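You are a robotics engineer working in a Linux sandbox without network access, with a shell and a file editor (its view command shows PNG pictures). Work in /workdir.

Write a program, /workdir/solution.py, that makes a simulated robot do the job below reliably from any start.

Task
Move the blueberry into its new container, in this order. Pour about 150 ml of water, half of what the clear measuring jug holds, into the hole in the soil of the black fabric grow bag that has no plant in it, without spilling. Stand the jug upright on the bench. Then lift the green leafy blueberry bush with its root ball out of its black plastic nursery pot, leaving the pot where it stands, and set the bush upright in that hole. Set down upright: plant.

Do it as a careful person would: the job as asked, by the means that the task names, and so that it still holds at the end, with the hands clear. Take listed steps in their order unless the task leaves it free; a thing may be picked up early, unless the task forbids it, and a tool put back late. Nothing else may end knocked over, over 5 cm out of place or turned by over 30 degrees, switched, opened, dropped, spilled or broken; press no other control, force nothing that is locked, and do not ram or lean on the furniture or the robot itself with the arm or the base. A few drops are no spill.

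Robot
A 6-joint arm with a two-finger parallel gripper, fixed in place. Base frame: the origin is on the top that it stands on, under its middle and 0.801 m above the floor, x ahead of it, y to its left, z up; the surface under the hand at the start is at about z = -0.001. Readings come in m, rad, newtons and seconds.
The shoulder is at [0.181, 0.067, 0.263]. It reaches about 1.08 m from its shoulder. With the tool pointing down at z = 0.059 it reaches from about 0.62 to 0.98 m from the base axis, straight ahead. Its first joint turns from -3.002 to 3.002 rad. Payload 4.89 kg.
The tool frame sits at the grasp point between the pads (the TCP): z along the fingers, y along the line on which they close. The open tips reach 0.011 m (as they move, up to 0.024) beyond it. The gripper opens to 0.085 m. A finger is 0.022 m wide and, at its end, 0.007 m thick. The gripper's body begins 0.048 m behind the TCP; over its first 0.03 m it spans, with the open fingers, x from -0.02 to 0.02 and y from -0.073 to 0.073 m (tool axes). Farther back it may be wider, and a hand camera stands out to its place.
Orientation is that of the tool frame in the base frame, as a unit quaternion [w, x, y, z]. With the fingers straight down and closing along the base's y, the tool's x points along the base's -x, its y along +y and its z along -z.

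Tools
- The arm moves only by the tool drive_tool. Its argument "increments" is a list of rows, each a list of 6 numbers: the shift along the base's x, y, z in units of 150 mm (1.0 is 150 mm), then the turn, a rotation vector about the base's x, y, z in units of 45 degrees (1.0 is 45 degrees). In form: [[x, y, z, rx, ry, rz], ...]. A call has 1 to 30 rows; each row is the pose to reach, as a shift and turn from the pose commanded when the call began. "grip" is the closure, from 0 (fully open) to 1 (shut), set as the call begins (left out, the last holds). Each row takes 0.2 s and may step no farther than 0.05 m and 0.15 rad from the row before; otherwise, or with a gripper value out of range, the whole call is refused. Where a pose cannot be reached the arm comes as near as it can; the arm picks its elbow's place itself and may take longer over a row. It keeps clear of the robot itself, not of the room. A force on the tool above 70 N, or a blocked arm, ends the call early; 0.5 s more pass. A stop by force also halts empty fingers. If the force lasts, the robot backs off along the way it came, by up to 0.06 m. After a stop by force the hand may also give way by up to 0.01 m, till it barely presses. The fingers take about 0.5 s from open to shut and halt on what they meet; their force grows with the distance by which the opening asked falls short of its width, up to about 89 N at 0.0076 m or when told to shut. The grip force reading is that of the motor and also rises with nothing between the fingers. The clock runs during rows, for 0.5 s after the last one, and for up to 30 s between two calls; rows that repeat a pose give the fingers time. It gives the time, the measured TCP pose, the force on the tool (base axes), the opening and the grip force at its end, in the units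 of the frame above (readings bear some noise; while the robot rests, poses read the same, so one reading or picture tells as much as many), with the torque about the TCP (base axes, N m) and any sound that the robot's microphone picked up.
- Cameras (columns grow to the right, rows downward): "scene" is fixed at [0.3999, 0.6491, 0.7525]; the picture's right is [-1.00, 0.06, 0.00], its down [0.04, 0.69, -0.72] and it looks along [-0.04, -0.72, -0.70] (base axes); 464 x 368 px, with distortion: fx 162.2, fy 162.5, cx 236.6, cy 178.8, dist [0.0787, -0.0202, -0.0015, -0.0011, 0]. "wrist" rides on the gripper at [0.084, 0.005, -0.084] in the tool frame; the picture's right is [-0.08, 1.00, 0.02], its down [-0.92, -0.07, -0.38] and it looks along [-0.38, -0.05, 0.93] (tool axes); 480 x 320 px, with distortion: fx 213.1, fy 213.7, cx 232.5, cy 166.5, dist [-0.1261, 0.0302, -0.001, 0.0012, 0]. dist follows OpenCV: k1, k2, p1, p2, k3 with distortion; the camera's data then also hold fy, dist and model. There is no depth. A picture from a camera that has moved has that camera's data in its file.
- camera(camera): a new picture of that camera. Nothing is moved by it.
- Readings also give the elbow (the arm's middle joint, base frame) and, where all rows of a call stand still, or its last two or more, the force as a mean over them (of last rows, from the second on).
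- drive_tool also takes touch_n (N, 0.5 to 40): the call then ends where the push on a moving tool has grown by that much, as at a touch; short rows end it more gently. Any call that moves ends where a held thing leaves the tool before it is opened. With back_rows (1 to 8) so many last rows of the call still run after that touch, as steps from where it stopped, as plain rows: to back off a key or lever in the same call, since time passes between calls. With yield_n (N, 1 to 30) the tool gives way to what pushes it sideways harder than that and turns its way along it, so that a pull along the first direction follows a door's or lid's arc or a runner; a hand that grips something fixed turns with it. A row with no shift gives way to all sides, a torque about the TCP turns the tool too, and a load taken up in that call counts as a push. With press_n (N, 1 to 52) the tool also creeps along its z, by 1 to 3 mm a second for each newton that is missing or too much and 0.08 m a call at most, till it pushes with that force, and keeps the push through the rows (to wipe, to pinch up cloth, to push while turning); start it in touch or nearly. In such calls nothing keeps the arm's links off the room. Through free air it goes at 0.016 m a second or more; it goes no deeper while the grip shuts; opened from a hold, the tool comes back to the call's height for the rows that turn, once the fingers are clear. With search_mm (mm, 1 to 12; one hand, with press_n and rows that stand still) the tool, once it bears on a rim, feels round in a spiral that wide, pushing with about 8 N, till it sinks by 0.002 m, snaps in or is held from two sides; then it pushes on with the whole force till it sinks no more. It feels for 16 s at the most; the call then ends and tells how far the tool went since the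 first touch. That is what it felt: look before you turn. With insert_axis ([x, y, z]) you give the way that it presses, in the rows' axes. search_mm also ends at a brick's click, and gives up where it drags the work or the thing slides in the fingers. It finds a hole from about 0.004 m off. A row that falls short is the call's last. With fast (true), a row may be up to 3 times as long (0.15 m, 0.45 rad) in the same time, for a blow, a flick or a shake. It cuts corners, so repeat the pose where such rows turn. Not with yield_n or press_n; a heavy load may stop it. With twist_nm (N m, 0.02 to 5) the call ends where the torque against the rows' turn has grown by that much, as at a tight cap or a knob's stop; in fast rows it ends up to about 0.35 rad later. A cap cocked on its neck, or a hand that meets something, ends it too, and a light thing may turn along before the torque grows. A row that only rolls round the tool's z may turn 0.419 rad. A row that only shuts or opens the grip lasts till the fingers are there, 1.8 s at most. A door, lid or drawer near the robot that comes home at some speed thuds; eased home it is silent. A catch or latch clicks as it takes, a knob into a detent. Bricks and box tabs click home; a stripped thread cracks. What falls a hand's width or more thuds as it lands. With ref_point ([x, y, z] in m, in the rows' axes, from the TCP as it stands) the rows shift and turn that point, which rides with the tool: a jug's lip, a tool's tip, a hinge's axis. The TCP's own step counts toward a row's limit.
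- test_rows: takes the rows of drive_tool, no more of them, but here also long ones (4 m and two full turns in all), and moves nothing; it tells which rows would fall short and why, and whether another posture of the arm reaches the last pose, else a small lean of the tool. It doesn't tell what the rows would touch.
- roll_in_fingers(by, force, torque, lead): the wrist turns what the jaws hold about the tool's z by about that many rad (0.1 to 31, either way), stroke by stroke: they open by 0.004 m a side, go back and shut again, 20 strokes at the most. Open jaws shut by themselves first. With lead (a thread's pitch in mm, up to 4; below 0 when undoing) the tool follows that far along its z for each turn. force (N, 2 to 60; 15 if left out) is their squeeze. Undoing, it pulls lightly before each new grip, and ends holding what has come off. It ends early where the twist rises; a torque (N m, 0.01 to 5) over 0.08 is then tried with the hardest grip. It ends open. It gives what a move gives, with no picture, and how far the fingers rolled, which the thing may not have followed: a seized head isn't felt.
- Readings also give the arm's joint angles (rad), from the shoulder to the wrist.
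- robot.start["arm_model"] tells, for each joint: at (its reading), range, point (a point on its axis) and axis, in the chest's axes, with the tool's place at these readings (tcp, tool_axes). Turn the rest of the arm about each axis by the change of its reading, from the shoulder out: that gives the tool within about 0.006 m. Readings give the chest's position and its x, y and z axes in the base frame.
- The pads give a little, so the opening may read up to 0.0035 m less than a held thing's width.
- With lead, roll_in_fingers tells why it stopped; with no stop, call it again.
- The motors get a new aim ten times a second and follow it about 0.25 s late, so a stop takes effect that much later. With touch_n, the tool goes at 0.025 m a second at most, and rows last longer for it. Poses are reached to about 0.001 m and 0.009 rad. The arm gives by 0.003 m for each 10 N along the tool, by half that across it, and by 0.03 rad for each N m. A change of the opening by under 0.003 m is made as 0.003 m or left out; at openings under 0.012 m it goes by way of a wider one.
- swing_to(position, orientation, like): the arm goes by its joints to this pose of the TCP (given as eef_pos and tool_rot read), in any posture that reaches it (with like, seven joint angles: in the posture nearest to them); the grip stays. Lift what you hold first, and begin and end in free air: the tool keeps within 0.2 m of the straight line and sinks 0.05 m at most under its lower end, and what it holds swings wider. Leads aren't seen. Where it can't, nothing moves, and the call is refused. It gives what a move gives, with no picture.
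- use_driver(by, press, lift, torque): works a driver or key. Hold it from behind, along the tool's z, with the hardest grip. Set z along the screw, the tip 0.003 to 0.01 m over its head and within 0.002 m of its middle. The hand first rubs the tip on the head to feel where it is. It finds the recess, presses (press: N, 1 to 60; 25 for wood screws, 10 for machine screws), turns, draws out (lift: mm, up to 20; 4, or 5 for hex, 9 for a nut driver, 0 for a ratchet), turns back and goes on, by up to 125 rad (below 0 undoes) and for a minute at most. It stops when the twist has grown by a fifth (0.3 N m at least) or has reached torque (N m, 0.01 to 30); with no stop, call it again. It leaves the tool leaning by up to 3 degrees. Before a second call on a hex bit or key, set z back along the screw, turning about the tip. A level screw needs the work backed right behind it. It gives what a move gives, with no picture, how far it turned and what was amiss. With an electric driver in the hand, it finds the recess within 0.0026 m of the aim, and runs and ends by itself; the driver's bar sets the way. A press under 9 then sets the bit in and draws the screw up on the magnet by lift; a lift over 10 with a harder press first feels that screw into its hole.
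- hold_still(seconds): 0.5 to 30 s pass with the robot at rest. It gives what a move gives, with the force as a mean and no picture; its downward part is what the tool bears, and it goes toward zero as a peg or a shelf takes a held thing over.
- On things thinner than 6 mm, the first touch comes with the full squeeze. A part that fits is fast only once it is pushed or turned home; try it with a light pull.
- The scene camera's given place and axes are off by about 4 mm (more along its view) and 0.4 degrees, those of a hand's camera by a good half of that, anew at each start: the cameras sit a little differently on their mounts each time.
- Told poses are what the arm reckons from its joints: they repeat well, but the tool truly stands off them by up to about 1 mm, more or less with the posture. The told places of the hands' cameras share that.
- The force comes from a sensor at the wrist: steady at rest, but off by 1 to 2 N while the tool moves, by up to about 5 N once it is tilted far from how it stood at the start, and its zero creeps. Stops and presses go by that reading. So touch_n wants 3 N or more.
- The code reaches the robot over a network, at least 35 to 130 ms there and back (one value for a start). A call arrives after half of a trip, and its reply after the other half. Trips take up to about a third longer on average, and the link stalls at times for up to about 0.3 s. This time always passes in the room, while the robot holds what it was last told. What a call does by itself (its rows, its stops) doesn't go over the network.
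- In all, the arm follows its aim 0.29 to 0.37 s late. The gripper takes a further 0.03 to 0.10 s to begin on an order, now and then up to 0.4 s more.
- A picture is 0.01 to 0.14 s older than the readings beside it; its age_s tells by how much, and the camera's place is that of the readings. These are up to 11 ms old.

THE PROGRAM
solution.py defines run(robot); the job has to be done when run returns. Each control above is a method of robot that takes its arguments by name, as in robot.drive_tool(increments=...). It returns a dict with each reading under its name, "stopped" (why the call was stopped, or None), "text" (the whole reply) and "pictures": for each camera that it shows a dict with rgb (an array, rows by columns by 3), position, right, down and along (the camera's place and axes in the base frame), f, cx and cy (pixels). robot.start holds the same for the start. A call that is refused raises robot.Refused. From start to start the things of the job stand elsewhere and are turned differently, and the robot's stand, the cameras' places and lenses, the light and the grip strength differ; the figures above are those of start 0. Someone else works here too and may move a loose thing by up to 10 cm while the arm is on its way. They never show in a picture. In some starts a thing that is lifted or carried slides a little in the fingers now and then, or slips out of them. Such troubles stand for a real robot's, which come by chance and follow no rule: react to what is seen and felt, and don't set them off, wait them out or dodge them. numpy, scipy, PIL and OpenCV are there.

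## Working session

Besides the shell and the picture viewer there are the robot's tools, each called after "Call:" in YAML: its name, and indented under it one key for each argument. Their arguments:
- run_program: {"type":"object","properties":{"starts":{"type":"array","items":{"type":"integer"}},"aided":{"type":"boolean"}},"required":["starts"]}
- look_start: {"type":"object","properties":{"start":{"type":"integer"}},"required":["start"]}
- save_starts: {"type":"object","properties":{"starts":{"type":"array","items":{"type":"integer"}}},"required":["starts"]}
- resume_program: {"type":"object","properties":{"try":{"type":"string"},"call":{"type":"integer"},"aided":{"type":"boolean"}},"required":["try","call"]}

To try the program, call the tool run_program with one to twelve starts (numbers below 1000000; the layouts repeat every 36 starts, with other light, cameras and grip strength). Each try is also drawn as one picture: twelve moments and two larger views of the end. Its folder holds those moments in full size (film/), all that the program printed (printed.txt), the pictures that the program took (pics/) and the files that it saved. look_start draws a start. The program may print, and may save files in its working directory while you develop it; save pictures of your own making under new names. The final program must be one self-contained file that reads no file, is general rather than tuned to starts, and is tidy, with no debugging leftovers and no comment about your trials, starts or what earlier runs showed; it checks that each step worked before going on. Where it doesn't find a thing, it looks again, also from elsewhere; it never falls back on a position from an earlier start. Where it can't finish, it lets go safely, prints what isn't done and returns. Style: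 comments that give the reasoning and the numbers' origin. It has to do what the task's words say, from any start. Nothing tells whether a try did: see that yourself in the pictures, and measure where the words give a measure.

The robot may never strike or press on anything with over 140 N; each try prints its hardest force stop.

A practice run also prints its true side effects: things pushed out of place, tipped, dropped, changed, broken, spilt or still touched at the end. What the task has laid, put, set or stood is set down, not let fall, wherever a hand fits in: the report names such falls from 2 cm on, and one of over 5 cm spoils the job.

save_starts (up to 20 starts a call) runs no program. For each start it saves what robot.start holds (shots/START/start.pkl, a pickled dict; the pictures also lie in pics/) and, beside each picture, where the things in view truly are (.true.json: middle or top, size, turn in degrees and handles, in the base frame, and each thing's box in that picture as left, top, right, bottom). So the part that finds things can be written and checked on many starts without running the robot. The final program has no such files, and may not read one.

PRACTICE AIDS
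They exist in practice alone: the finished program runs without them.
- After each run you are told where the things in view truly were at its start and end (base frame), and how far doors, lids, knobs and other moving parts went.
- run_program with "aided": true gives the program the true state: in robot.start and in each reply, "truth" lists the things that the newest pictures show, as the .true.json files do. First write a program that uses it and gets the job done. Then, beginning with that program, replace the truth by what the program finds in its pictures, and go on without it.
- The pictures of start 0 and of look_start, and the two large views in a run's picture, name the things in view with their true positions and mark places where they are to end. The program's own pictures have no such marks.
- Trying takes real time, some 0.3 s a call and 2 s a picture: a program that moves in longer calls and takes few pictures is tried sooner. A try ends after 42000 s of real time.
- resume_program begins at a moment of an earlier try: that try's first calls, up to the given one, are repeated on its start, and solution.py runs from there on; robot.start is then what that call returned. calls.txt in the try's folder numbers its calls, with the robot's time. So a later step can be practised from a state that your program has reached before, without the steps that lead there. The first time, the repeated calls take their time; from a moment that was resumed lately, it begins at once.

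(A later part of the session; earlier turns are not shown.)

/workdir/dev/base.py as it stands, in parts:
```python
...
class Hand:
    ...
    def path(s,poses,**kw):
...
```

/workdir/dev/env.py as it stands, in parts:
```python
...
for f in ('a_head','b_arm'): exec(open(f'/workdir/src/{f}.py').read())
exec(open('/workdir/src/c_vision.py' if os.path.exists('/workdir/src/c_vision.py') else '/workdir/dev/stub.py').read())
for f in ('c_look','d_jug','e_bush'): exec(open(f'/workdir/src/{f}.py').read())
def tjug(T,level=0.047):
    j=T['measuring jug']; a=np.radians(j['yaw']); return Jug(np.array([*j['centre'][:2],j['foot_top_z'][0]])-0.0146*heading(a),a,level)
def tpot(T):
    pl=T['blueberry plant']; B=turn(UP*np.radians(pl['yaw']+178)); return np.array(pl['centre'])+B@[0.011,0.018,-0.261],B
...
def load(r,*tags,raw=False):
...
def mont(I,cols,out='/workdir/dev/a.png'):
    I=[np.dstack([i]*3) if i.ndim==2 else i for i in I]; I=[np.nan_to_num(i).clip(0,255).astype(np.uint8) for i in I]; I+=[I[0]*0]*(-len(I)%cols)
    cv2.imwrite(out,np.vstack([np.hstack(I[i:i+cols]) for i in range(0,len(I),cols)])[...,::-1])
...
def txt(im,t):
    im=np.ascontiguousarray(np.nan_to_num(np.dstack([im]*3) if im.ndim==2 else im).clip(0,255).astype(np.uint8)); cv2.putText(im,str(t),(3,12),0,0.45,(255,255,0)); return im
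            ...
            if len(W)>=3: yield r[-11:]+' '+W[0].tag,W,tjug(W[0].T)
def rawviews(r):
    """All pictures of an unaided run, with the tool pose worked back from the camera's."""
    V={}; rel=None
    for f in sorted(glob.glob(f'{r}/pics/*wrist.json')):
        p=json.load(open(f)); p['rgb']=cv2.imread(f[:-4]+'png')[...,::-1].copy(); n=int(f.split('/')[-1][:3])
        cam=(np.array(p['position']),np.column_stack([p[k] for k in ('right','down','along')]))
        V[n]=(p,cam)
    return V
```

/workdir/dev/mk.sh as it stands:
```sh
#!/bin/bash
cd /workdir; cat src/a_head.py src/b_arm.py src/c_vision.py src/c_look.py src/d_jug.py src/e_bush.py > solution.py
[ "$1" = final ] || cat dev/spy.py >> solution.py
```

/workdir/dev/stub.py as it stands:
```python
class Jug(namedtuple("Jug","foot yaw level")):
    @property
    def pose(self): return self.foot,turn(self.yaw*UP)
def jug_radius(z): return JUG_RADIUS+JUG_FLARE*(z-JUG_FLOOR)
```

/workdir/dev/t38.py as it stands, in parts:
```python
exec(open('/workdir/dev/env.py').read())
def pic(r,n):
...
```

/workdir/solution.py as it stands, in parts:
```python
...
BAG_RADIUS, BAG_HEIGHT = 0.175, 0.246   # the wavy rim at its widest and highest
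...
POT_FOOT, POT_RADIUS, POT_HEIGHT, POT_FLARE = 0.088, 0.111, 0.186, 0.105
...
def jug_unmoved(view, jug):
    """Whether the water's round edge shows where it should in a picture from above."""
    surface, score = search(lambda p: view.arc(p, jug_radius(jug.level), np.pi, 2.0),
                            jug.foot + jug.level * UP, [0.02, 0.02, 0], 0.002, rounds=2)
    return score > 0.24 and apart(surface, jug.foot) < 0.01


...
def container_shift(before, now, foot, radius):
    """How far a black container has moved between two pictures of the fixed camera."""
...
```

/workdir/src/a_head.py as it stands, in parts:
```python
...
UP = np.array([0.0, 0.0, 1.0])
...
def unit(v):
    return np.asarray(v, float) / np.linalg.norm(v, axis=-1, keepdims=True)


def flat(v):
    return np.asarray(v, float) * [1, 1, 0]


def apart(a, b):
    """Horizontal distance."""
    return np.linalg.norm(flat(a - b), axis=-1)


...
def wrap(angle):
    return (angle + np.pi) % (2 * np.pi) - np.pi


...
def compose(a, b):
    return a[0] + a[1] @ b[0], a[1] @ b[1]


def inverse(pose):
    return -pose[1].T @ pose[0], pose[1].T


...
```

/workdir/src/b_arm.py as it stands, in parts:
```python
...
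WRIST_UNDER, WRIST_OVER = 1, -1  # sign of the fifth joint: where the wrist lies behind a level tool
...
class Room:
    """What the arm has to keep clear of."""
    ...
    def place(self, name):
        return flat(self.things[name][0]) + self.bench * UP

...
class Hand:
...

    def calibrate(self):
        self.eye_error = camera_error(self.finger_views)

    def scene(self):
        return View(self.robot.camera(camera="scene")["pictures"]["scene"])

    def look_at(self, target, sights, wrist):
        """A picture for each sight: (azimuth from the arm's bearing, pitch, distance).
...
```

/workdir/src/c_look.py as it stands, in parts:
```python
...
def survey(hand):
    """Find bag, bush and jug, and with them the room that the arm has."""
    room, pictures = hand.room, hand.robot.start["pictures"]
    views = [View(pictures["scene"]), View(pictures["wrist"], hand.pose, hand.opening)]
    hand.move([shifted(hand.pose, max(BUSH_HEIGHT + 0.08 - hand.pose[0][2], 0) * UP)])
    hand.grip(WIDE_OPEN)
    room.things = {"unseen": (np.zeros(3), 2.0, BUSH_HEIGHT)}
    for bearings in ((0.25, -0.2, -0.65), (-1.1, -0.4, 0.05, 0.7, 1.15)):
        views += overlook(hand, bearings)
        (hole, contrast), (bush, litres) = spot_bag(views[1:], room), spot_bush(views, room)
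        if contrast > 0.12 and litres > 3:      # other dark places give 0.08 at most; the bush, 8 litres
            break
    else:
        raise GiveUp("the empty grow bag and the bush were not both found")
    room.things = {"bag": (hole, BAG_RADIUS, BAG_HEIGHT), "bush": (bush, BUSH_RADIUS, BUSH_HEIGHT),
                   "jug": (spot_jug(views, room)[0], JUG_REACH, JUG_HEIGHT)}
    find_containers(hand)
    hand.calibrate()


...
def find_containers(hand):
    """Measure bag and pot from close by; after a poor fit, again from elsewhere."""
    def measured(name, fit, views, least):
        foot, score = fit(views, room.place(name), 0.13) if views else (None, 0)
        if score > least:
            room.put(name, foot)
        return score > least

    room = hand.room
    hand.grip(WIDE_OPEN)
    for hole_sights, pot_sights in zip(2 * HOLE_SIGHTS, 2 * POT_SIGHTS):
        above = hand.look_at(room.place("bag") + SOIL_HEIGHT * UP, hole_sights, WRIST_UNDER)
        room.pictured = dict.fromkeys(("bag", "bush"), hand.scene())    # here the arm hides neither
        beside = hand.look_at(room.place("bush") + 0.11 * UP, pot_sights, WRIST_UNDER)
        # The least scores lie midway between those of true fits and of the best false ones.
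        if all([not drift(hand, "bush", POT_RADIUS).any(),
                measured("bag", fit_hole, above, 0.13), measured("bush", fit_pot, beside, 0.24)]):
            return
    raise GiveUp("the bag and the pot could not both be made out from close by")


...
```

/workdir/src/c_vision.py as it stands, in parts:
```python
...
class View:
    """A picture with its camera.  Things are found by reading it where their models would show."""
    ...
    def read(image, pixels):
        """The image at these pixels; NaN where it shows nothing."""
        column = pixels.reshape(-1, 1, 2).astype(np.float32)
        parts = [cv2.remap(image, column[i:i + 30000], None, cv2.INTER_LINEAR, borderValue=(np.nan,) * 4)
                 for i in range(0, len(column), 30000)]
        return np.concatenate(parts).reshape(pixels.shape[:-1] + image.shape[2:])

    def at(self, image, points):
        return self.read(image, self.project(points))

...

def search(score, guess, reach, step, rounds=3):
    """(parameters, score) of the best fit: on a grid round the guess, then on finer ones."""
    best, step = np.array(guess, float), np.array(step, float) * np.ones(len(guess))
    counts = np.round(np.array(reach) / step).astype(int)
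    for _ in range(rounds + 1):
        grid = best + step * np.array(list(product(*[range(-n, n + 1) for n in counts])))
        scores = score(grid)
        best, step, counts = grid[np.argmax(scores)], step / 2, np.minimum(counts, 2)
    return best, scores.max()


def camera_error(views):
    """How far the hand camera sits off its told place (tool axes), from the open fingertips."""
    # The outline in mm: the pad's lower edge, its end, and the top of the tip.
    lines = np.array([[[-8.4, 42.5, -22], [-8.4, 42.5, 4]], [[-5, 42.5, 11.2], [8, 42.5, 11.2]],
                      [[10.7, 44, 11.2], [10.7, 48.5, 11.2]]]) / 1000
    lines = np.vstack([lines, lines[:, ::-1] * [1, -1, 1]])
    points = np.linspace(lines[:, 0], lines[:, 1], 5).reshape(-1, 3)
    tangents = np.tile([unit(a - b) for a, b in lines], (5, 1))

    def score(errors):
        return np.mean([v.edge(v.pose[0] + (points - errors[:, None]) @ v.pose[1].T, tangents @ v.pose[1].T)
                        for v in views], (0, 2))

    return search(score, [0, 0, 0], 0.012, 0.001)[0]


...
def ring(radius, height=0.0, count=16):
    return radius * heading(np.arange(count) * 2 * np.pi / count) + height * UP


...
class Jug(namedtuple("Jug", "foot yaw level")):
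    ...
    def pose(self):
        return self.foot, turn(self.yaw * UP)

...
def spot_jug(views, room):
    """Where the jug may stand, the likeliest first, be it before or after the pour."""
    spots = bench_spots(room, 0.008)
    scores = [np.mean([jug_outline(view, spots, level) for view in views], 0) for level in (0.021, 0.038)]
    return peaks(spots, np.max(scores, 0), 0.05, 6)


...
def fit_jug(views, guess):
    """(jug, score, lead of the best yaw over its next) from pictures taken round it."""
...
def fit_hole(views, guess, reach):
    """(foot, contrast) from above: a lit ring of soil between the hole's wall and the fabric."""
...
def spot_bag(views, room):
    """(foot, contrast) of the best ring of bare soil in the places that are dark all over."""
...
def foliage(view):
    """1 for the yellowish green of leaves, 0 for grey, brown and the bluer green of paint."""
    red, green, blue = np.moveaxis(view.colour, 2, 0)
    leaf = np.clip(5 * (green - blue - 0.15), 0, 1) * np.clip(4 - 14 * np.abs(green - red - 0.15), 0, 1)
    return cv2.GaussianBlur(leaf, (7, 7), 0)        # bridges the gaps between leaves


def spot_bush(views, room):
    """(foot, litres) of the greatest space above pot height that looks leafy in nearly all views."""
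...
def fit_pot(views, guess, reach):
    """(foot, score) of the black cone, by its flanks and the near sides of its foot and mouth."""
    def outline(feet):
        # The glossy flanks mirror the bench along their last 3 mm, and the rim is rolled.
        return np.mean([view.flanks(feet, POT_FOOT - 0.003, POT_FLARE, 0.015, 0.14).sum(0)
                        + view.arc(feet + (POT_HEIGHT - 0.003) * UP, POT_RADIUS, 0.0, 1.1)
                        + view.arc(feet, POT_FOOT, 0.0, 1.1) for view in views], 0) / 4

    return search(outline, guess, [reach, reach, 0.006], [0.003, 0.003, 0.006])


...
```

Call:
save_starts:
  starts: [288010,324011,360012,396013,432014,468015,504016,540018,576019,612020,648021,684022,756024,792029,828030,864031,900034]

```text
shots/288010: start.pkl, pics/000_scene.true.json, pics/000_wrist.true.json
shots/324011: start.pkl, pics/000_scene.true.json, pics/000_wrist.true.json
shots/360012: start.pkl, pics/000_scene.true.json, pics/000_wrist.true.json
shots/396013: start.pkl, pics/000_scene.true.json, pics/000_wrist.true.json
shots/432014: start.pkl, pics/000_scene.true.json, pics/000_wrist.true.json
shots/468015: start.pkl, pics/000_scene.true.json, pics/000_wrist.true.json
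shots/504016: start.pkl, pics/000_scene.true.json, pics/000_wrist.true.json
shots/540018: start.pkl, pics/000_scene.true.json, pics/000_wrist.true.json
shots/576019: start.pkl, pics/000_scene.true.json, pics/000_wrist.true.json
shots/612020: start.pkl, pics/000_scene.true.json, pics/000_wrist.true.json
shots/648021: start.pkl, pics/000_scene.true.json, pics/000_wrist.true.json
shots/684022: start.pkl, pics/000_scene.true.json, pics/000_wrist.true.json
shots/756024: start.pkl, pics/000_scene.true.json, pics/000_wrist.true.json
shots/792029: start.pkl, pics/000_scene.true.json, pics/000_wrist.true.json
shots/828030: start.pkl, pics/000_scene.true.json, pics/000_wrist.true.json
shots/864031: start.pkl, pics/000_scene.true.json, pics/000_wrist.true.json
shots/900034: start.pkl, pics/000_scene.true.json, pics/000_wrist.true.json
```

```bash
cd /workdir && python3 - <<'E'
s=open('dev/env.py').read()
s=s[:s.index('def rawviews')]
s+='''def rawviews(r):
    """All pictures of an unaided run, with the tool pose worked back from the camera's."""
    s=r.split('start')[-1]; d=pickle.load(open(f'/workdir/shots/{s}/start.pkl','rb')); T={}
    for c in ('scene','wrist'):
        for t in json.load(open(f'/workdir/shots/{s}/pics/000_{c}.true.json'))['things']: T[t['name']]=t
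    def cam(p):
        u,_,vt=np.linalg.svd(np.column_stack([p[k] for k in ('right','down','along')])); return np.array(p['position']),u@vt
    w,x,y,z=d['tool_rot']; rel=compose(inverse(cam(d['pictures']['wrist'])),(np.array(d['eef_pos']),Rotation.from_quat([x,y,z,w]).as_matrix()))
    L=[]
    for f in sorted(glob.glob(f'{r}/pics/*.json')):
        p=json.load(open(f)); p['rgb']=cv2.imread(f[:-4]+'png')[...,::-1].copy(); p['n']=int(f.split('/')[-1][:3])
        p['pose']=compose(cam(p),rel) if 'wrist' in f else None; L.append(p)
    return L,''.join('w' if p['pose'] else 'S' for p in L),T
def mk(p,e=np.zeros(3),opening=0.085):
    v=View(p,p['pose'],opening if p['pose'] else None); v.rgb=p['rgb']; v.n=p['n']
    if v.pose: v.position+=v.pose[1]@e
    return v
def uerr(r,L):
    if not os.path.exists(r+'/err.npy'): np.save(r+'/err.npy',camera_error([mk(p,opening=None) for p in L[2:] if p['pose']][:7]))
    return np.load(r+'/err.npy')
def unaided(): return sorted(r for p in ('027','028','032','033','034') for r in glob.glob(f'/workdir/runs/{p}*'))
import re
'''
open('dev/env.py','w').write(s)
E
cat > dev/t39.py <<'E'
exec(open('/workdir/dev/env.py').read())
rng=np.random.default_rng(0)
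for r in unaided()[int(sys.argv[1])::2]:
    L,code,T=rawviews(r); e=uerr(r,L); pot=tpot(T)[0]
    e3=camera_error([mk(p,opening=None) for p in L[2:] if p['pose']][:3])
    sets=[m.start() for m in re.finditer('(?=wSwwwS)',code)][:2]
    o=f"{r.split('start')[-1]:>7} e {np.round(e*1000).astype(int)} d3 {np.linalg.norm(e3-e)*1000:.0f}"
    for k,ee in ((sets[0],0*e),(sets[0],e),(sets[-1],e)):
        V=[mk(p,ee) for p in L[k+2:k+5]]
        f0,s0=fit_pot(V,pot,0.006)
        f,s=fit_pot(V,flat(pot+rng.uniform(-.03,.03,3)),0.09)
        o+=f" | {s0:.2f} {s:.2f} {apart(f,pot)*1000:3.0f}"
    print(o,flush=True)
E
(python3 dev/t39.py 0 > dev/o0.txt & python3 dev/t39.py 1 > dev/o1.txt; wait); cat dev/o0.txt dev/o1.txt
```

```text
   1001 e [-1  1  3] d3 0 | 0.33 0.33   2 | 0.37 0.37   2 | 0.36 0.36   2
  11134 e [ 1  1 -7] d3 0 | 0.33 0.33   4 | 0.34 0.34   1 | 0.33 0.34   1
   2017 e [-1  1  2] d3 0 | 0.35 0.35   2 | 0.37 0.37   1 | 0.38 0.38   2
   4043 e [-1  0  1] d3 0 | 0.38 0.38   2 | 0.38 0.38   2 | 0.39 0.39   1
   6069 e [0 1 0] d3 0 | 0.37 0.37   1 | 0.37 0.37   1 | 0.40 0.41   1
   8095 e [-1 -2  4] d3 0 | 0.36 0.36   3 | 0.40 0.39   2 | 0.40 0.40   1
  20025 e [ 2 -1  0] d3 0 | 0.39 0.39   2 | 0.38 0.37   2 | 0.36 0.36   2
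  22045 e [ 1 -2  4] d3 0 | 0.32 0.32   3 | 0.36 0.36   2 | 0.37 0.36   2
  24065 e [-2  1  4] d3 0 | 0.30 0.30   3 | 0.32 0.32   1 | 0.32 0.32   1
  26083 e [ 2  3 -2] d3 0 | 0.33 0.33   3 | 0.36 0.35   1 | 0.34 0.34   1
  28102 e [ 1 -2  2] d3 0 | 0.39 0.39   1 | 0.39 0.39   2 | 0.40 0.40   2
  30120 e [-2 -2  4] d3 0 | 0.33 0.33   4 | 0.35 0.35   1 | 0.36 0.36   1
  36002 e [-1 -1  2] d3 0 | 0.36 0.36   2 | 0.37 0.37   3 | 0.36 0.36   2
  36004 e [ 2  1 -2] d3 0 | 0.34 0.35   2 | 0.34 0.20   3 | 0.34 0.34   1
  36017 e [2 2 5] d3 0 | 0.34 0.34   3 | 0.36 0.36   2 | 0.37 0.37   2
  36026 e [-1  0  4] d3 0 | 0.35 0.34   1 | 0.39 0.39   1 | 0.38 0.38   2
  36028 e [-2 -2  5] d3 0 | 0.38 0.38   4 | 0.42 0.42   3 | 0.44 0.44   3
  36033 e [-3 -1  0] d3 0 | 0.37 0.37   2 | 0.40 0.40   1 | 0.39 0.39   1
 108001 e [-1  1  0] d3 0 | 0.36 0.36   3 | 0.36 0.36   3 | 0.35 0.35   1
 180006 e [ 2 -2  1] d3 0 | 0.38 0.38   2 | 0.39 0.39   3 | 0.36 0.36   2
 252009 e [1 2 2] d3 0 | 0.35 0.35   4 | 0.37 0.37   2 | 0.37 0.37   2
 324011 e [ 1  0 -3] d3 0 | 0.34 0.34   1 | 0.34 0.34   1 | 0.34 0.34   1
 396013 e [-1 -1  1] d3 0 | 0.35 0.35   3 | 0.36 0.37   3 | 0.37 0.37   2
 468015 e [0 0 3] d3 0 | 0.32 0.32   1 | 0.34 0.33   1 | 0.32 0.33   2
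 504016 e [0 0 2] d3 0 | 0.35 0.35   1 | 0.36 0.36   1 | 0.35 0.35   1
 576019 e [-3 -2  5] d3 0 | 0.33 0.33   4 | 0.40 0.39   3 | 0.40 0.40   2
 648021 e [0 3 2] d3 0 | 0.36 0.37   5 | 0.38 0.38   3 | 0.37 0.37   2
 720023 e [-3 -1  0] d3 0 | 0.33 0.29   1 | 0.36 0.36   3 | 0.36 0.32   1
 792029 e [ 2 -3 -2] d3 0 | 0.35 0.35   3 | 0.36 0.36   2 | 0.42 0.42   2
 864031 e [ 0 -1  1] d3 0 | 0.34 0.34   2 | 0.35 0.35   1 | 0.36 0.35   0
  10121 e [ 0  1 -1] d3 0 | 0.36 0.36   3 | 0.35 0.35   3 | 0.36 0.36   1
  12147 e [-1  0  2] d3 0 | 0.36 0.36   3 | 0.36 0.36   2 | 0.41 0.40   1
   3030 e [-2  0  1] d3 0 | 0.33 0.33   4 | 0.35 0.35   4 | 0.36 0.36   3
   5056 e [ 0 -3  1] d3 0 | 0.34 0.34   3 | 0.35 0.35   1 | 0.37 0.38   1
   7082 e [1 0 0] d3 0 | 0.39 0.39   1 | 0.39 0.39   1 | 0.35 0.35   1
   9108 e [ 0 -1  2] d3 0 | 0.35 0.35   3 | 0.36 0.36   2 | 0.35 0.35   1
  21036 e [ 4  3 -3] d3 0 | 0.36 0.36   5 | 0.39 0.39   2 | 0.40 0.40   1
  23054 e [1 3 5] d3 0 | 0.35 0.35   2 | 0.38 0.38   1 | 0.38 0.38   0
  25074 e [-2  2  2] d3 0 | 0.33 0.33   3 | 0.36 0.36   1 | 0.36 0.36   2
  27092 e [-1 -2  4] d3 0 | 0.38 0.38   4 | 0.41 0.41   2 | 0.40 0.41   1
  29111 e [ 4  0 -4] d3 0 | 0.28 0.28   3 | 0.31 0.31   1 | 0.33 0.33   0
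  31138 e [ 2 -1  1] d3 0 | 0.31 0.31   2 | 0.31 0.31   2 | 0.33 0.33   1
  36003 e [2 0 5] d3 1 | 0.38 0.38   3 | 0.38 0.38   3 | 0.39 0.39   2
  36008 e [-1  1 -1] d3 0 | 0.39 0.39   2 | 0.39 0.39   1 | 0.14 0.13   1
  36025 e [-3 -1  1] d3 0 | 0.32 0.32   3 | 0.36 0.35   2 | 0.34 0.34   1
  36027 e [2 0 2] d3 1 | 0.37 0.37   4 | 0.37 0.37   4 | 0.37 0.37   2
  36032 e [2 0 0] d3 0 | 0.35 0.35   1 | 0.34 0.34   1 | 0.35 0.35   1
  36035 e [-1  0  0] d3 0 | 0.39 0.39   1 | 0.39 0.39   1 | 0.35 0.35   1
 144005 e [ 0  2 -1] d3 0 | 0.38 0.38   2 | 0.38 0.38   2 | 0.39 0.39   1
 216007 e [ 2 -1  2] d3 0 | 0.35 0.35   2 | 0.35 0.35   1 | 0.38 0.38   1
 288010 e [-1  3  5] d3 6 | 0.38 0.37   1 | 0.38 0.38   2 | 0.37 0.37   2
 360012 e [ 3  3 -1] d3 0 | 0.37 0.37   2 | 0.36 0.36   2 | 0.38 0.38   1
 432014 e [ 1 -1  1] d3 0 | 0.42 0.42   2 | 0.42 0.42   2 | 0.40 0.40   1
  72000 e [ 5 -1  0] d3 0 | 0.34 0.34   3 | 0.37 0.37   1 | 0.36 0.36   1
 540018 e [-1 -1  2] d3 0 | 0.34 0.34   3 | 0.38 0.38   2 | 0.37 0.38   1
 612020 e [-1 -2  1] d3 0 | 0.39 0.38   3 | 0.39 0.39   2 | 0.35 0.36   1
 684022 e [-2  2  2] d3 0 | 0.38 0.38   3 | 0.40 0.40   1 | 0.40 0.40   1
 756024 e [0 3 3] d3 0 | 0.37 0.37   2 | 0.38 0.38   1 | 0.37 0.37   1
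 828030 e [ 1 -2  3] d3 0 | 0.33 0.33   2 | 0.33 0.34   1 | 0.32 0.32   2
 900034 e [4 0 1] d3 0 | 0.36 0.36   2 | 0.36 0.36   1 | 0.35 0.35   0
```

```bash
cd /workdir && python3 - <<'E'
s=open('src/c_vision.py').read()
a=s.index('def search('); b=s.index('def camera_error')
open('dev/old_search.py','w').write(s[a:b].replace('def search','def old_search'))
s=s[:a]+'''def search(score, guess, reach, step, rounds=3):
    """(parameters, score) of the best fit: on a grid round the guess, then on finer ones.

    In a sharp picture the true fit may fall between a grid's points, so many are followed up."""
    leads, step = np.array([guess], float), np.array(step, float) * np.ones(len(guess))
    counts = np.round(np.array(reach) / step).astype(int)
    for _ in range(rounds + 1):
        offsets = step * np.array(list(product(*[range(-n, n + 1) for n in counts])))
        grid = np.unique(np.vstack(leads[:, None] + offsets).round(7), axis=0)
        scores = score(grid)
        leads, step, counts = grid[np.argsort(-scores)[:60]], step / 2, np.minimum(counts, 2)
    return leads[0], scores.max()


'''+s[b:]
open('src/c_vision.py','w').write(s)
E
cat > dev/t40.py <<'E'
exec(open('/workdir/dev/env.py').read()); exec(open('/workdir/dev/old_search.py').read())
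new_search=search
rng=np.random.default_rng(int(sys.argv[1])); R=[]
for r in unaided()[int(sys.argv[1])::2]:
    L,code,T=rawviews(r); pot=tpot(T)[0]
    k=[m.start() for m in re.finditer('(?=wSwwwS)',code)][0]
    V=[mk(p) for p in L[k+2:k+5]]
    search=new_search; f0,s0=fit_pot(V,pot,0.006)
    for j in range(12 if r.endswith(('720023','36004')) else 3):
        g=flat(pot+rng.uniform(-.03,.03,3)); row=[]
        def spy(score,guess,reach,step):
            c={}
            def sc(p):
                if len(p)<10000: return score(p)
                if 's' not in c: c['s']=score(p); c['p']=p
                return c['s']
            t=time.time(); n=new_search(sc,guess,reach,step); t=time.time()-t; o=old_search(sc,guess,reach,step)
            order=np.argsort(-c['s']); rank=np.argmax(np.all(np.abs(c['p'][order]-f0)<[.0045,.0045,.008],1))
            return n,o,rank,t
        search=spy; n,o,rank,t=fit_pot(V,g,0.13)
        R.append((s0,o[1],n[1],apart(n[0],pot)*1000,rank,t))
        if o[1]<s0-0.02 or n[1]<s0-0.01 or rank>0: print(r.split('start')[-1],np.round(R[-1],2),flush=True)
R=np.array(R); print(len(R),'min',R.min(0),'max',R.max(0))
E
(python3 dev/t40.py 0 > dev/o0.txt & python3 dev/t40.py 1 > dev/o1.txt; wait); cat dev/o0.txt dev/o1.txt
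```

```text
720023 [0.33 0.27 0.3  0.96 4.   1.07]
720023 [0.33 0.28 0.3  1.29 8.   1.06]
720023 [0.33 0.21 0.3  1.14 4.   1.05]
720023 [0.33 0.3  0.3  1.02 0.   1.06]
720023 [0.33 0.28 0.3  1.28 4.   1.07]
720023 [0.33 0.28 0.3  1.23 4.   1.05]
720023 [0.33 0.29 0.3  0.9  0.   1.07]
720023 [0.33 0.3  0.3  1.23 0.   1.09]
720023 [0.33 0.29 0.3  1.09 0.   1.07]
720023 [0.33 0.21 0.3  1.06 2.   1.07]
720023 [0.33 0.21 0.3  1.04 4.   1.04]
720023 [0.33 0.28 0.3  1.18 6.   1.02]
108 min [0.296 0.206 0.295 0.538 0.    0.928] max [0.387 0.387 0.387 4.764 8.    1.099]
36008 [0.39 0.39 0.39 2.31 1.   1.1 ]
90 min [0.276 0.276 0.276 0.397 0.    0.959] max [0.42  0.421 0.421 5.476 1.    1.132]
```

```bash
cd /workdir && sed -i 's/return search(outline, guess, \[reach, reach, 0.006\], \[0.003, 0.003, 0.006\])/return search(outline, guess, [reach, reach, 0.018], [0.003, 0.003, 0.006])/' src/c_vision.py && cat > dev/t41.py <<'E'
exec(open('/workdir/dev/env.py').read()); exec(open('/workdir/dev/old_search.py').read())
new_search=search
rng=np.random.default_rng(int(sys.argv[1])); R={}
for r in unaided()[int(sys.argv[1])::2]:
    L,code,T=rawviews(r); pot=tpot(T)[0]; bag=np.array(T['open grow bag']['centre']); room=Room(); d={}
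    sets=[m.start() for m in re.finditer('(?=wSwwwS)',code)]; k=sets[0]; search=new_search
    e=camera_error([mk(p,opening=None) for p in L[2:] if p['pose']][:7]); d['de']=np.linalg.norm(e-uerr(r,L))*1000
    V=[mk(p) for p in L[:5]]
    (h,c),(b,l)=spot_bag(V[1:],room),spot_bush(V,room); d.update(n_over=k-2,bagc=c,bage=apart(h,bag)*1000,lit=l,bushe=apart(b,pot)*1000)
    f,s=fit_hole([mk(L[k])],flat(bag+rng.uniform(-.01,.01,3)),0.13); d.update(holes=s,holee=apart(f,bag)*1000)
    f,s=fit_pot([mk(p) for p in L[k+2:k+5]],b,0.13); d.update(pots=s,pote=apart(f,pot)*1000,potz=f[2]*1000)
    m=re.search('wSwwwS(?=www)',code)
    if m and 'measuring jug' in T:
        t=tjug(T); W=[mk(p,e) for p in L[m.end():m.end()+4] if p['pose']]; W=[v for v in W if v.axes[:,2]@unit(t.foot+0.09*UP-v.position)>0.97]
        g=spot_jug(V,room)[0]; d['spot']=apart(g,t.foot)*1000
        for tag,search in (('o',old_search),('n',new_search)):
            j,s,lead=fit_jug(W,g)
            d.update({tag+'_s':s,tag+'_lead':lead,tag+'_e':apart(j.foot,t.foot)*1000,tag+'_z':(j.foot-t.foot)[2]*1000,tag+'_yaw':np.degrees(wrap(j.yaw-t.yaw)),tag+'_ml':j.water})
    R[r.split('start')[-1]]=d
pickle.dump(R,open(f'/workdir/dev/m{sys.argv[1]}.pkl','wb'))
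E
(python3 dev/t41.py 0 & python3 dev/t41.py 1; wait); cat > dev/t42.py <<'E'
import pickle,numpy as np
R={**pickle.load(open('/workdir/dev/m0.pkl','rb')),**pickle.load(open('/workdir/dev/m1.pkl','rb'))}
for k in max(R.values(),key=len):
    v=sorted((float(d[k]),s) for s,d in R.items() if k in d)
    print(f"{k:7} n{len(v)} med {v[len(v)//2][0]:.2f} low",' '.join(f'{a:.2f}({s})' for a,s in v[:4]),' high',' '.join(f'{a:.2f}({s})' for a,s in v[-3:]))
E
python3 dev/t42.py
```

```text
de      n60 med 0.00 low 0.00(10121) 0.00(108001) 0.00(12147) 0.00(180006)  high 0.18(36026) 0.18(72000) 0.28(36017)
n_over  n60 med 3.00 low 3.00(1001) 3.00(10121) 3.00(108001) 3.00(11134)  high 8.00(20025) 8.00(36004) 8.00(612020)
bagc    n60 med 0.37 low 0.17(720023) 0.17(144005) 0.19(1001) 0.19(324011)  high 0.73(28102) 0.73(288010) 0.75(22045)
bage    n60 med 5.79 low 0.40(36003) 1.12(900034) 1.18(72000) 1.19(36017)  high 13.04(7082) 13.32(36008) 17.27(25074)
lit     n60 med 7.02 low 2.02(36004) 2.72(20025) 2.77(612020) 3.63(864031)  high 9.93(36025) 10.02(900034) 10.14(432014)
bushe   n60 med 25.88 low 3.55(7082) 3.80(2017) 4.80(684022) 5.40(9108)  high 75.78(576019) 88.83(12147) 91.67(36004)
holes   n60 med 0.36 low 0.23(36004) 0.27(324011) 0.27(29111) 0.28(36035)  high 0.41(31138) 0.41(648021) 0.42(24065)
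holee   n60 med 4.03 low 1.02(21036) 1.23(26083) 1.36(756024) 1.77(2017)  high 6.93(36025) 7.35(648021) 8.52(27092)
pots    n60 med 0.35 low 0.28(29111) 0.29(24065) 0.31(31138) 0.32(22045)  high 0.39(28102) 0.39(36035) 0.42(432014)
pote    n60 med 2.42 low 0.45(288010) 0.56(6069) 0.73(468015) 0.93(7082)  high 4.45(27092) 4.55(648021) 5.54(21036)
potz    n60 med -5.25 low -13.50(720023) -10.50(36008) -9.75(11134) -9.75(4043)  high 1.50(576019) 1.50(792029) 3.00(72000)
spot    n59 med 4.73 low 0.67(36002) 0.83(36035) 1.08(288010) 1.27(792029)  high 9.81(36033) 10.44(72000) 11.25(36008)
o_s     n59 med 0.44 low 0.32(3030) 0.34(36033) 0.37(36017) 0.37(324011)  high 0.56(21036) 0.57(792029) 0.57(28102)
o_lead  n59 med 3.95 low 1.51(252009) 2.34(324011) 2.41(36032) 2.42(36002)  high 5.44(612020) 5.73(8095) 6.38(27092)
o_e     n59 med 1.23 low 0.24(10121) 0.24(36032) 0.34(396013) 0.34(25074)  high 2.46(252009) 2.77(36008) 3.05(24065)
o_z     n59 med 1.44 low -1.56(36027) -0.94(648021) -0.56(540018) -0.31(11134)  high 4.06(36003) 4.19(24065) 4.19(36017)
o_yaw   n59 med 0.00 low -1.50(21036) -1.50(360012) -1.00(29111) -1.00(576019)  high 1.00(36003) 1.00(4043) 1.00(36004)
o_ml    n59 med 295.44 low 283.85(24065) 284.33(36003) 286.74(36035) 286.74(432014)  high 304.66(792029) 305.14(20025) 316.84(36027)
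n_s     n59 med 0.44 low 0.32(3030) 0.34(36033) 0.37(36017) 0.37(324011)  high 0.56(21036) 0.57(792029) 0.57(28102)
n_lead  n59 med 3.91 low 1.51(252009) 2.26(324011) 2.41(36032) 2.42(36002)  high 5.44(612020) 5.73(8095) 6.38(27092)
n_e     n59 med 1.23 low 0.11(324011) 0.24(10121) 0.24(36032) 0.34(25074)  high 2.46(252009) 2.77(36008) 3.05(24065)
n_z     n59 med 1.44 low -1.56(36027) -0.94(648021) -0.56(540018) -0.31(11134)  high 4.06(36003) 4.19(24065) 4.19(36017)
n_yaw   n59 med 0.00 low -1.50(21036) -1.50(360012) -1.00(29111) -1.00(576019)  high 1.00(36003) 1.00(4043) 1.00(36004)
n_ml    n59 med 295.44 low 283.85(24065) 284.33(36003) 286.74(36035) 286.74(432014)  high 304.66(792029) 305.14(20025) 316.84(36027)
```

```bash
cd /workdir && cat > dev/t43.py <<'E'
exec(open('/workdir/dev/env.py').read())
I=[]
for r in unaided():
    s=r.split('start')[-1]
    if s not in ('36004','20025','612020','864031'): continue
    L,code,T=rawviews(r); pot=tpot(T)[0]; k=[m.start() for m in re.finditer('(?=wSwwwS)',code)][0]
    V=[mk(p) for p in L[:k]]
    for n in (5,k):
        b,l=spot_bush(V[:n],Room()); print(s,n,round(l,1),round(apart(b,pot)*1000))
    for v in (V[0],V[4]):
        I+=[txt(cv2.resize(v.rgb,(464,320)),s),cv2.resize(np.nan_to_num(foliage(v))*255,(464,320))]
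        c=np.vstack([ring(r_,h,40) for r_ in (0.02,0.05,0.08) for h in np.linspace(.25,.4,12)]); C=v.at(v.colour,pot+c); C=C[np.isfinite(C).all(1)]
        if len(C): print('   g-r',np.percentile(C[:,1]-C[:,0],[25,50,75]),'g-b',np.percentile(C[:,1]-C[:,2],[25,50,75]))
mont(I,4)
E
python3 dev/t43.py
```

```text
20025 5 2.7 56
20025 10 5.3 29
   g-r [0.019 0.029 0.042] g-b [-0.02  -0.001  0.136]
   g-r [0.059 0.103 0.14 ] g-b [0.497 0.736 0.948]
36004 5 2.0 92
36004 10 4.9 42
   g-r [-0.045 -0.029 -0.015] g-b [0.033 0.049 0.086]
   g-r [0.058 0.088 0.109] g-b [0.549 0.739 0.911]
612020 5 2.8 71
612020 10 4.7 61
   g-r [0.016 0.036 0.051] g-b [-0.058 -0.034  0.193]
   g-r [0.026 0.074 0.11 ] g-b [0.471 0.684 0.894]
864031 5 3.6 53
864031 5 3.6 53
   g-r [-0.05  -0.025 -0.001] g-b [0.042 0.103 0.37 ]
   g-r [0.019 0.06  0.088] g-b [0.534 0.757 0.953]
```

View /workdir/dev/a.png

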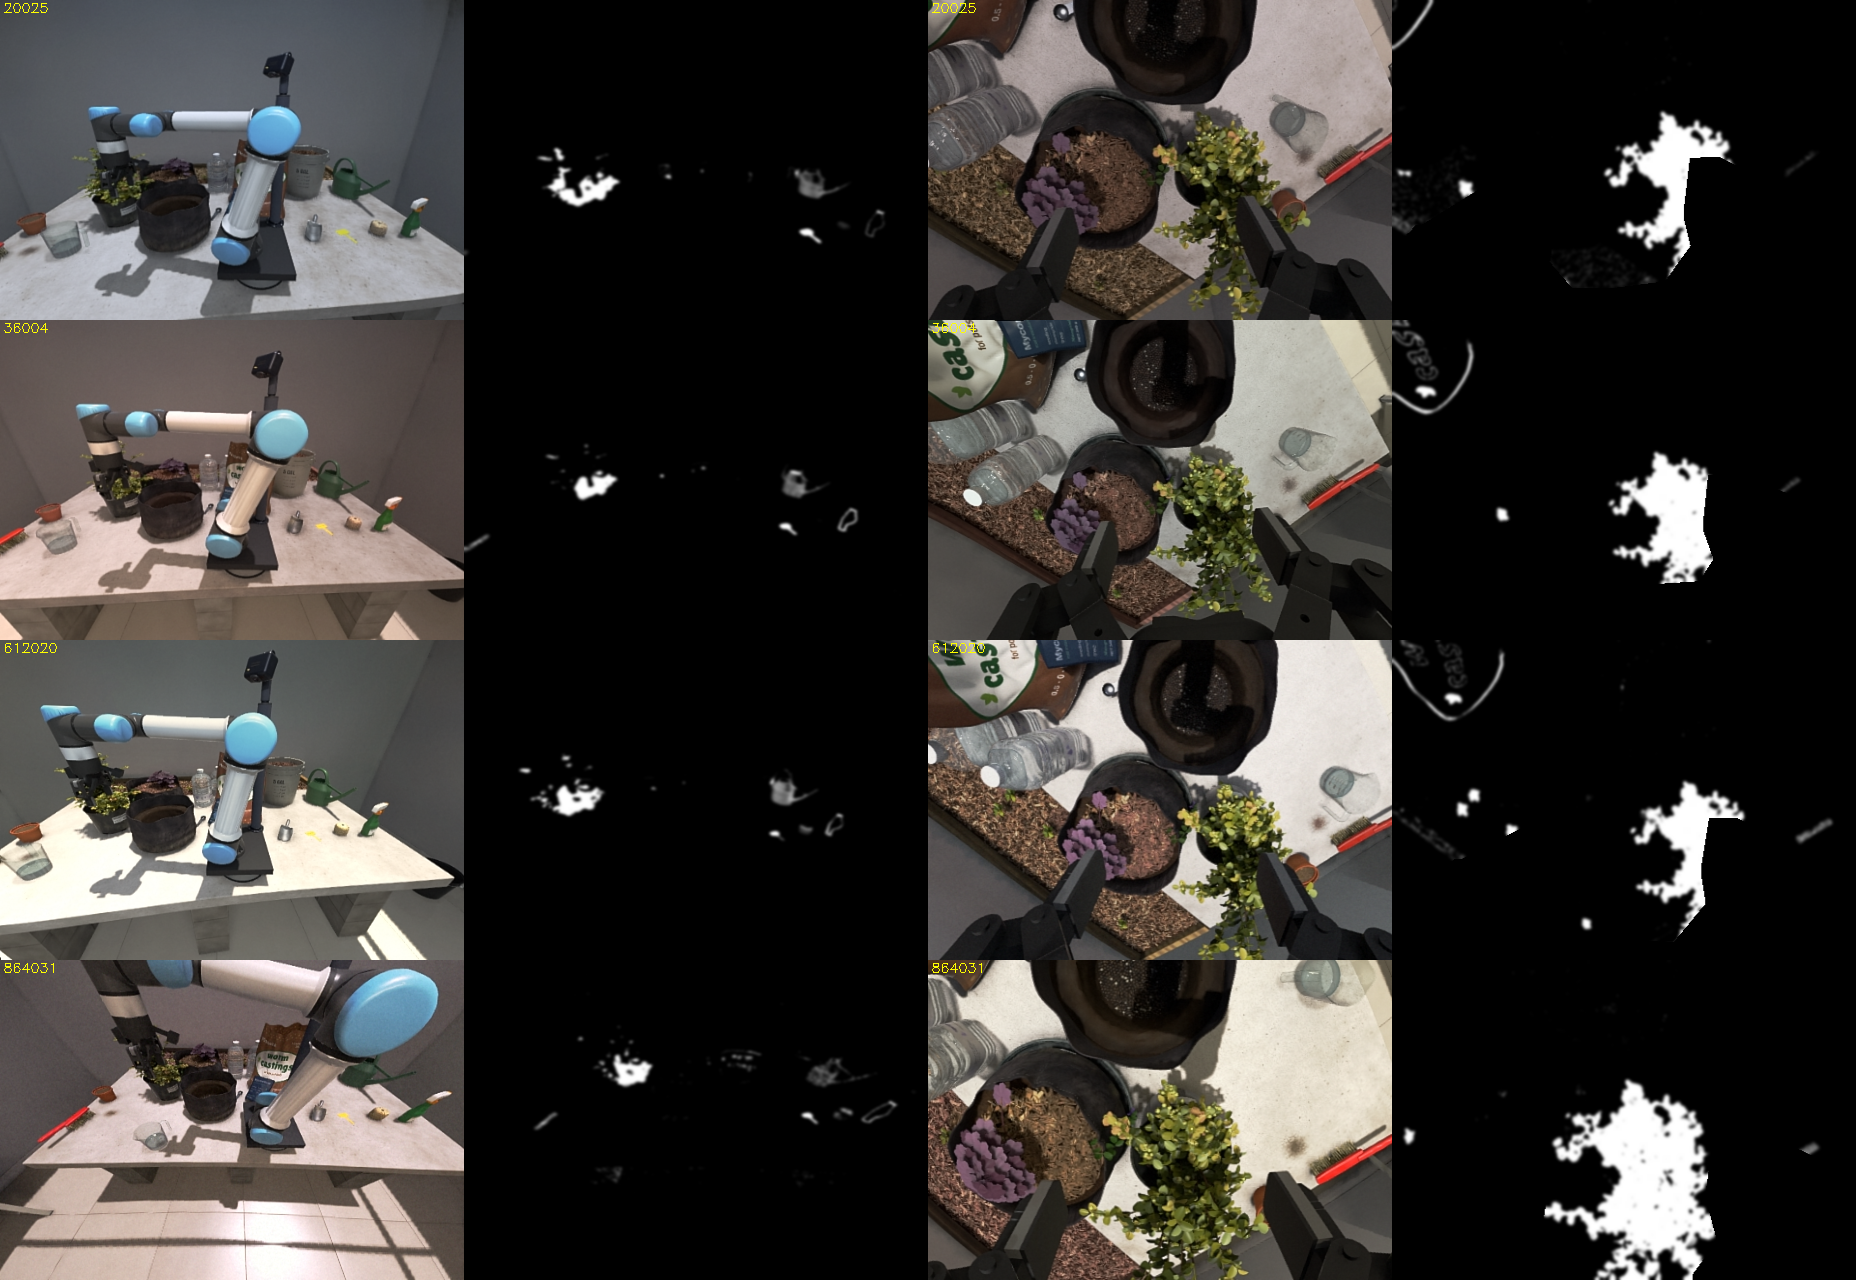

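```bash
cd /workdir && python3 - <<'E'
s=open('src/c_look.py').read()
old='''    find_containers(hand)
    hand.calibrate()
'''
if old in s:
    s=s.replace(old,'    find_containers(hand)\n')
    o='''        beside = hand.look_at(room.place("bush") + 0.11 * UP, pot_sights, WRIST_UNDER)
'''
    assert s.count(o)==1
    s=s.replace(o,o+'        hand.calibrate()\n')
    open('src/c_look.py','w').write(s)
s=open('src/b_arm.py').read()
o='''    def calibrate(self):
        self.eye_error = camera_error(self.finger_views)
'''
if o in s:
    s=s.replace(o,'''    def calibrate(self):
        """Correct all later looks, once the fingertips have been seen against several backgrounds."""
        if not self.eye_error.any():
            self.eye_error = camera_error(self.finger_views)
''')
    open('src/b_arm.py','w').write(s)
E
dev/mk.sh final; diff dev/solution_v2.py solution.py; python3 -c "import solution"
cat > dev/t44.py <<'E'
exec(open('/workdir/dev/env.py').read()); exec(open('/workdir/dev/old_search.py').read())
new_search=search
# the failed start: all four rounds, chained as in the program
r='/workdir/runs/034_start720023'; L,code,T=rawviews(r); pot=tpot(T)[0]; e=uerr(r,L)
b=spot_bush([mk(p) for p in L[:5]],Room())[0]
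for i,m in enumerate(re.finditer('(?=wSwwwS)',code)):
    k=m.start(); t=time.time(); f,s=fit_pot([mk(p,e*(i>0)) for p in L[k+2:k+5]],b,0.13); print('round',i,round(s,2),round(apart(f,pot)*1000,1),'mm',round(time.time()-t,1),'s')
# the other users of the search: no false alarm that a container or the jug has moved
n=bad=0; lo=1; nj=0
for r in unaided():
    L,code,T=rawviews(r); pot=tpot(T)[0]; bag=flat(T['open grow bag']['centre'])+pot[2]*UP
    sets=[m.start() for m in re.finditer('(?=wSwwwS)',code)]; k=sets[0]
    pairs=[(k+1,k+5,pot,POT_RADIUS)]
    m=list(re.finditer('wSwwwSw{4,9}SSS',code))
    if m:
        a=m[0]; pairs+=[(a.start()+1,j,pot,POT_RADIUS) for j in (a.start()+5,a.end()-3,a.end()-2,a.end()-1)]
        if code[m[-1].end():][:1]=='S': pairs.append((m[-1].start()+1,m[-1].end(),bag,BAG_RADIUS))
    for a,c,foot,rad in pairs:
        A,C=mk(L[a]),mk(L[c]); search=new_search; s1=container_shift(A,C,foot,rad); search=old_search; s0=container_shift(A,C,foot,rad); n+=1
        if s1.any() or s0.any(): bad+=1; print(r[-8:],L[c]['n'],s0,s1)
    m=re.search('wSwwwSwwwwwS',code)
    if m and 'measuring jug' in T:
        search=new_search; nj+=1
        if not jug_unmoved(mk(L[m.end()-2],uerr(r,L)),tjug(T,0.0415)): print('jug moved?',r)
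print(n,'container checks',bad,'alarms;',nj,'jug checks')
E
python3 dev/t44.py
```

```text
398c398,400
<         self.eye_error = camera_error(self.finger_views)
---
>         """Correct all later looks, once the fingertips have been seen against several backgrounds."""
>         if not self.eye_error.any():
>             self.eye_error = camera_error(self.finger_views)
510,511c512,515
<     """(parameters, score) of the best fit: on a grid round the guess, then on finer ones."""
<     best, step = np.array(guess, float), np.array(step, float) * np.ones(len(guess))
---
>     """(parameters, score) of the best fit: on a grid round the guess, then on finer ones.
> 
>     In a sharp picture the true fit may fall between a grid's points, so many are followed up."""
>     leads, step = np.array([guess], float), np.array(step, float) * np.ones(len(guess))
514c518,519
<         grid = best + step * np.array(list(product(*[range(-n, n + 1) for n in counts])))
---
>         offsets = step * np.array(list(product(*[range(-n, n + 1) for n in counts])))
>         grid = np.unique(np.vstack(leads[:, None] + offsets).round(7), axis=0)
516,517c521,522
<         best, step, counts = grid[np.argmax(scores)], step / 2, np.minimum(counts, 2)
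<     return best, scores.max()
---
>         leads, step, counts = grid[np.argsort(-scores)[:60]], step / 2, np.minimum(counts, 2)
>     return leads[0], scores.max()
709c714
<     return search(outline, guess, [reach, reach, 0.006], [0.003, 0.003, 0.006])
---
>     return search(outline, guess, [reach, reach, 0.018], [0.003, 0.003, 0.006])
782d786
<     hand.calibrate()
808a813
>         hand.calibrate()
round 0 0.33 2.3 mm 2.4 s
round 1 0.36 2.6 mm 2.3 s
round 2 0.36 2.9 mm 2.3 s
round 3 0.35 2.5 mm 2.1 s
350 container checks 0 alarms; 51 jug checks
```

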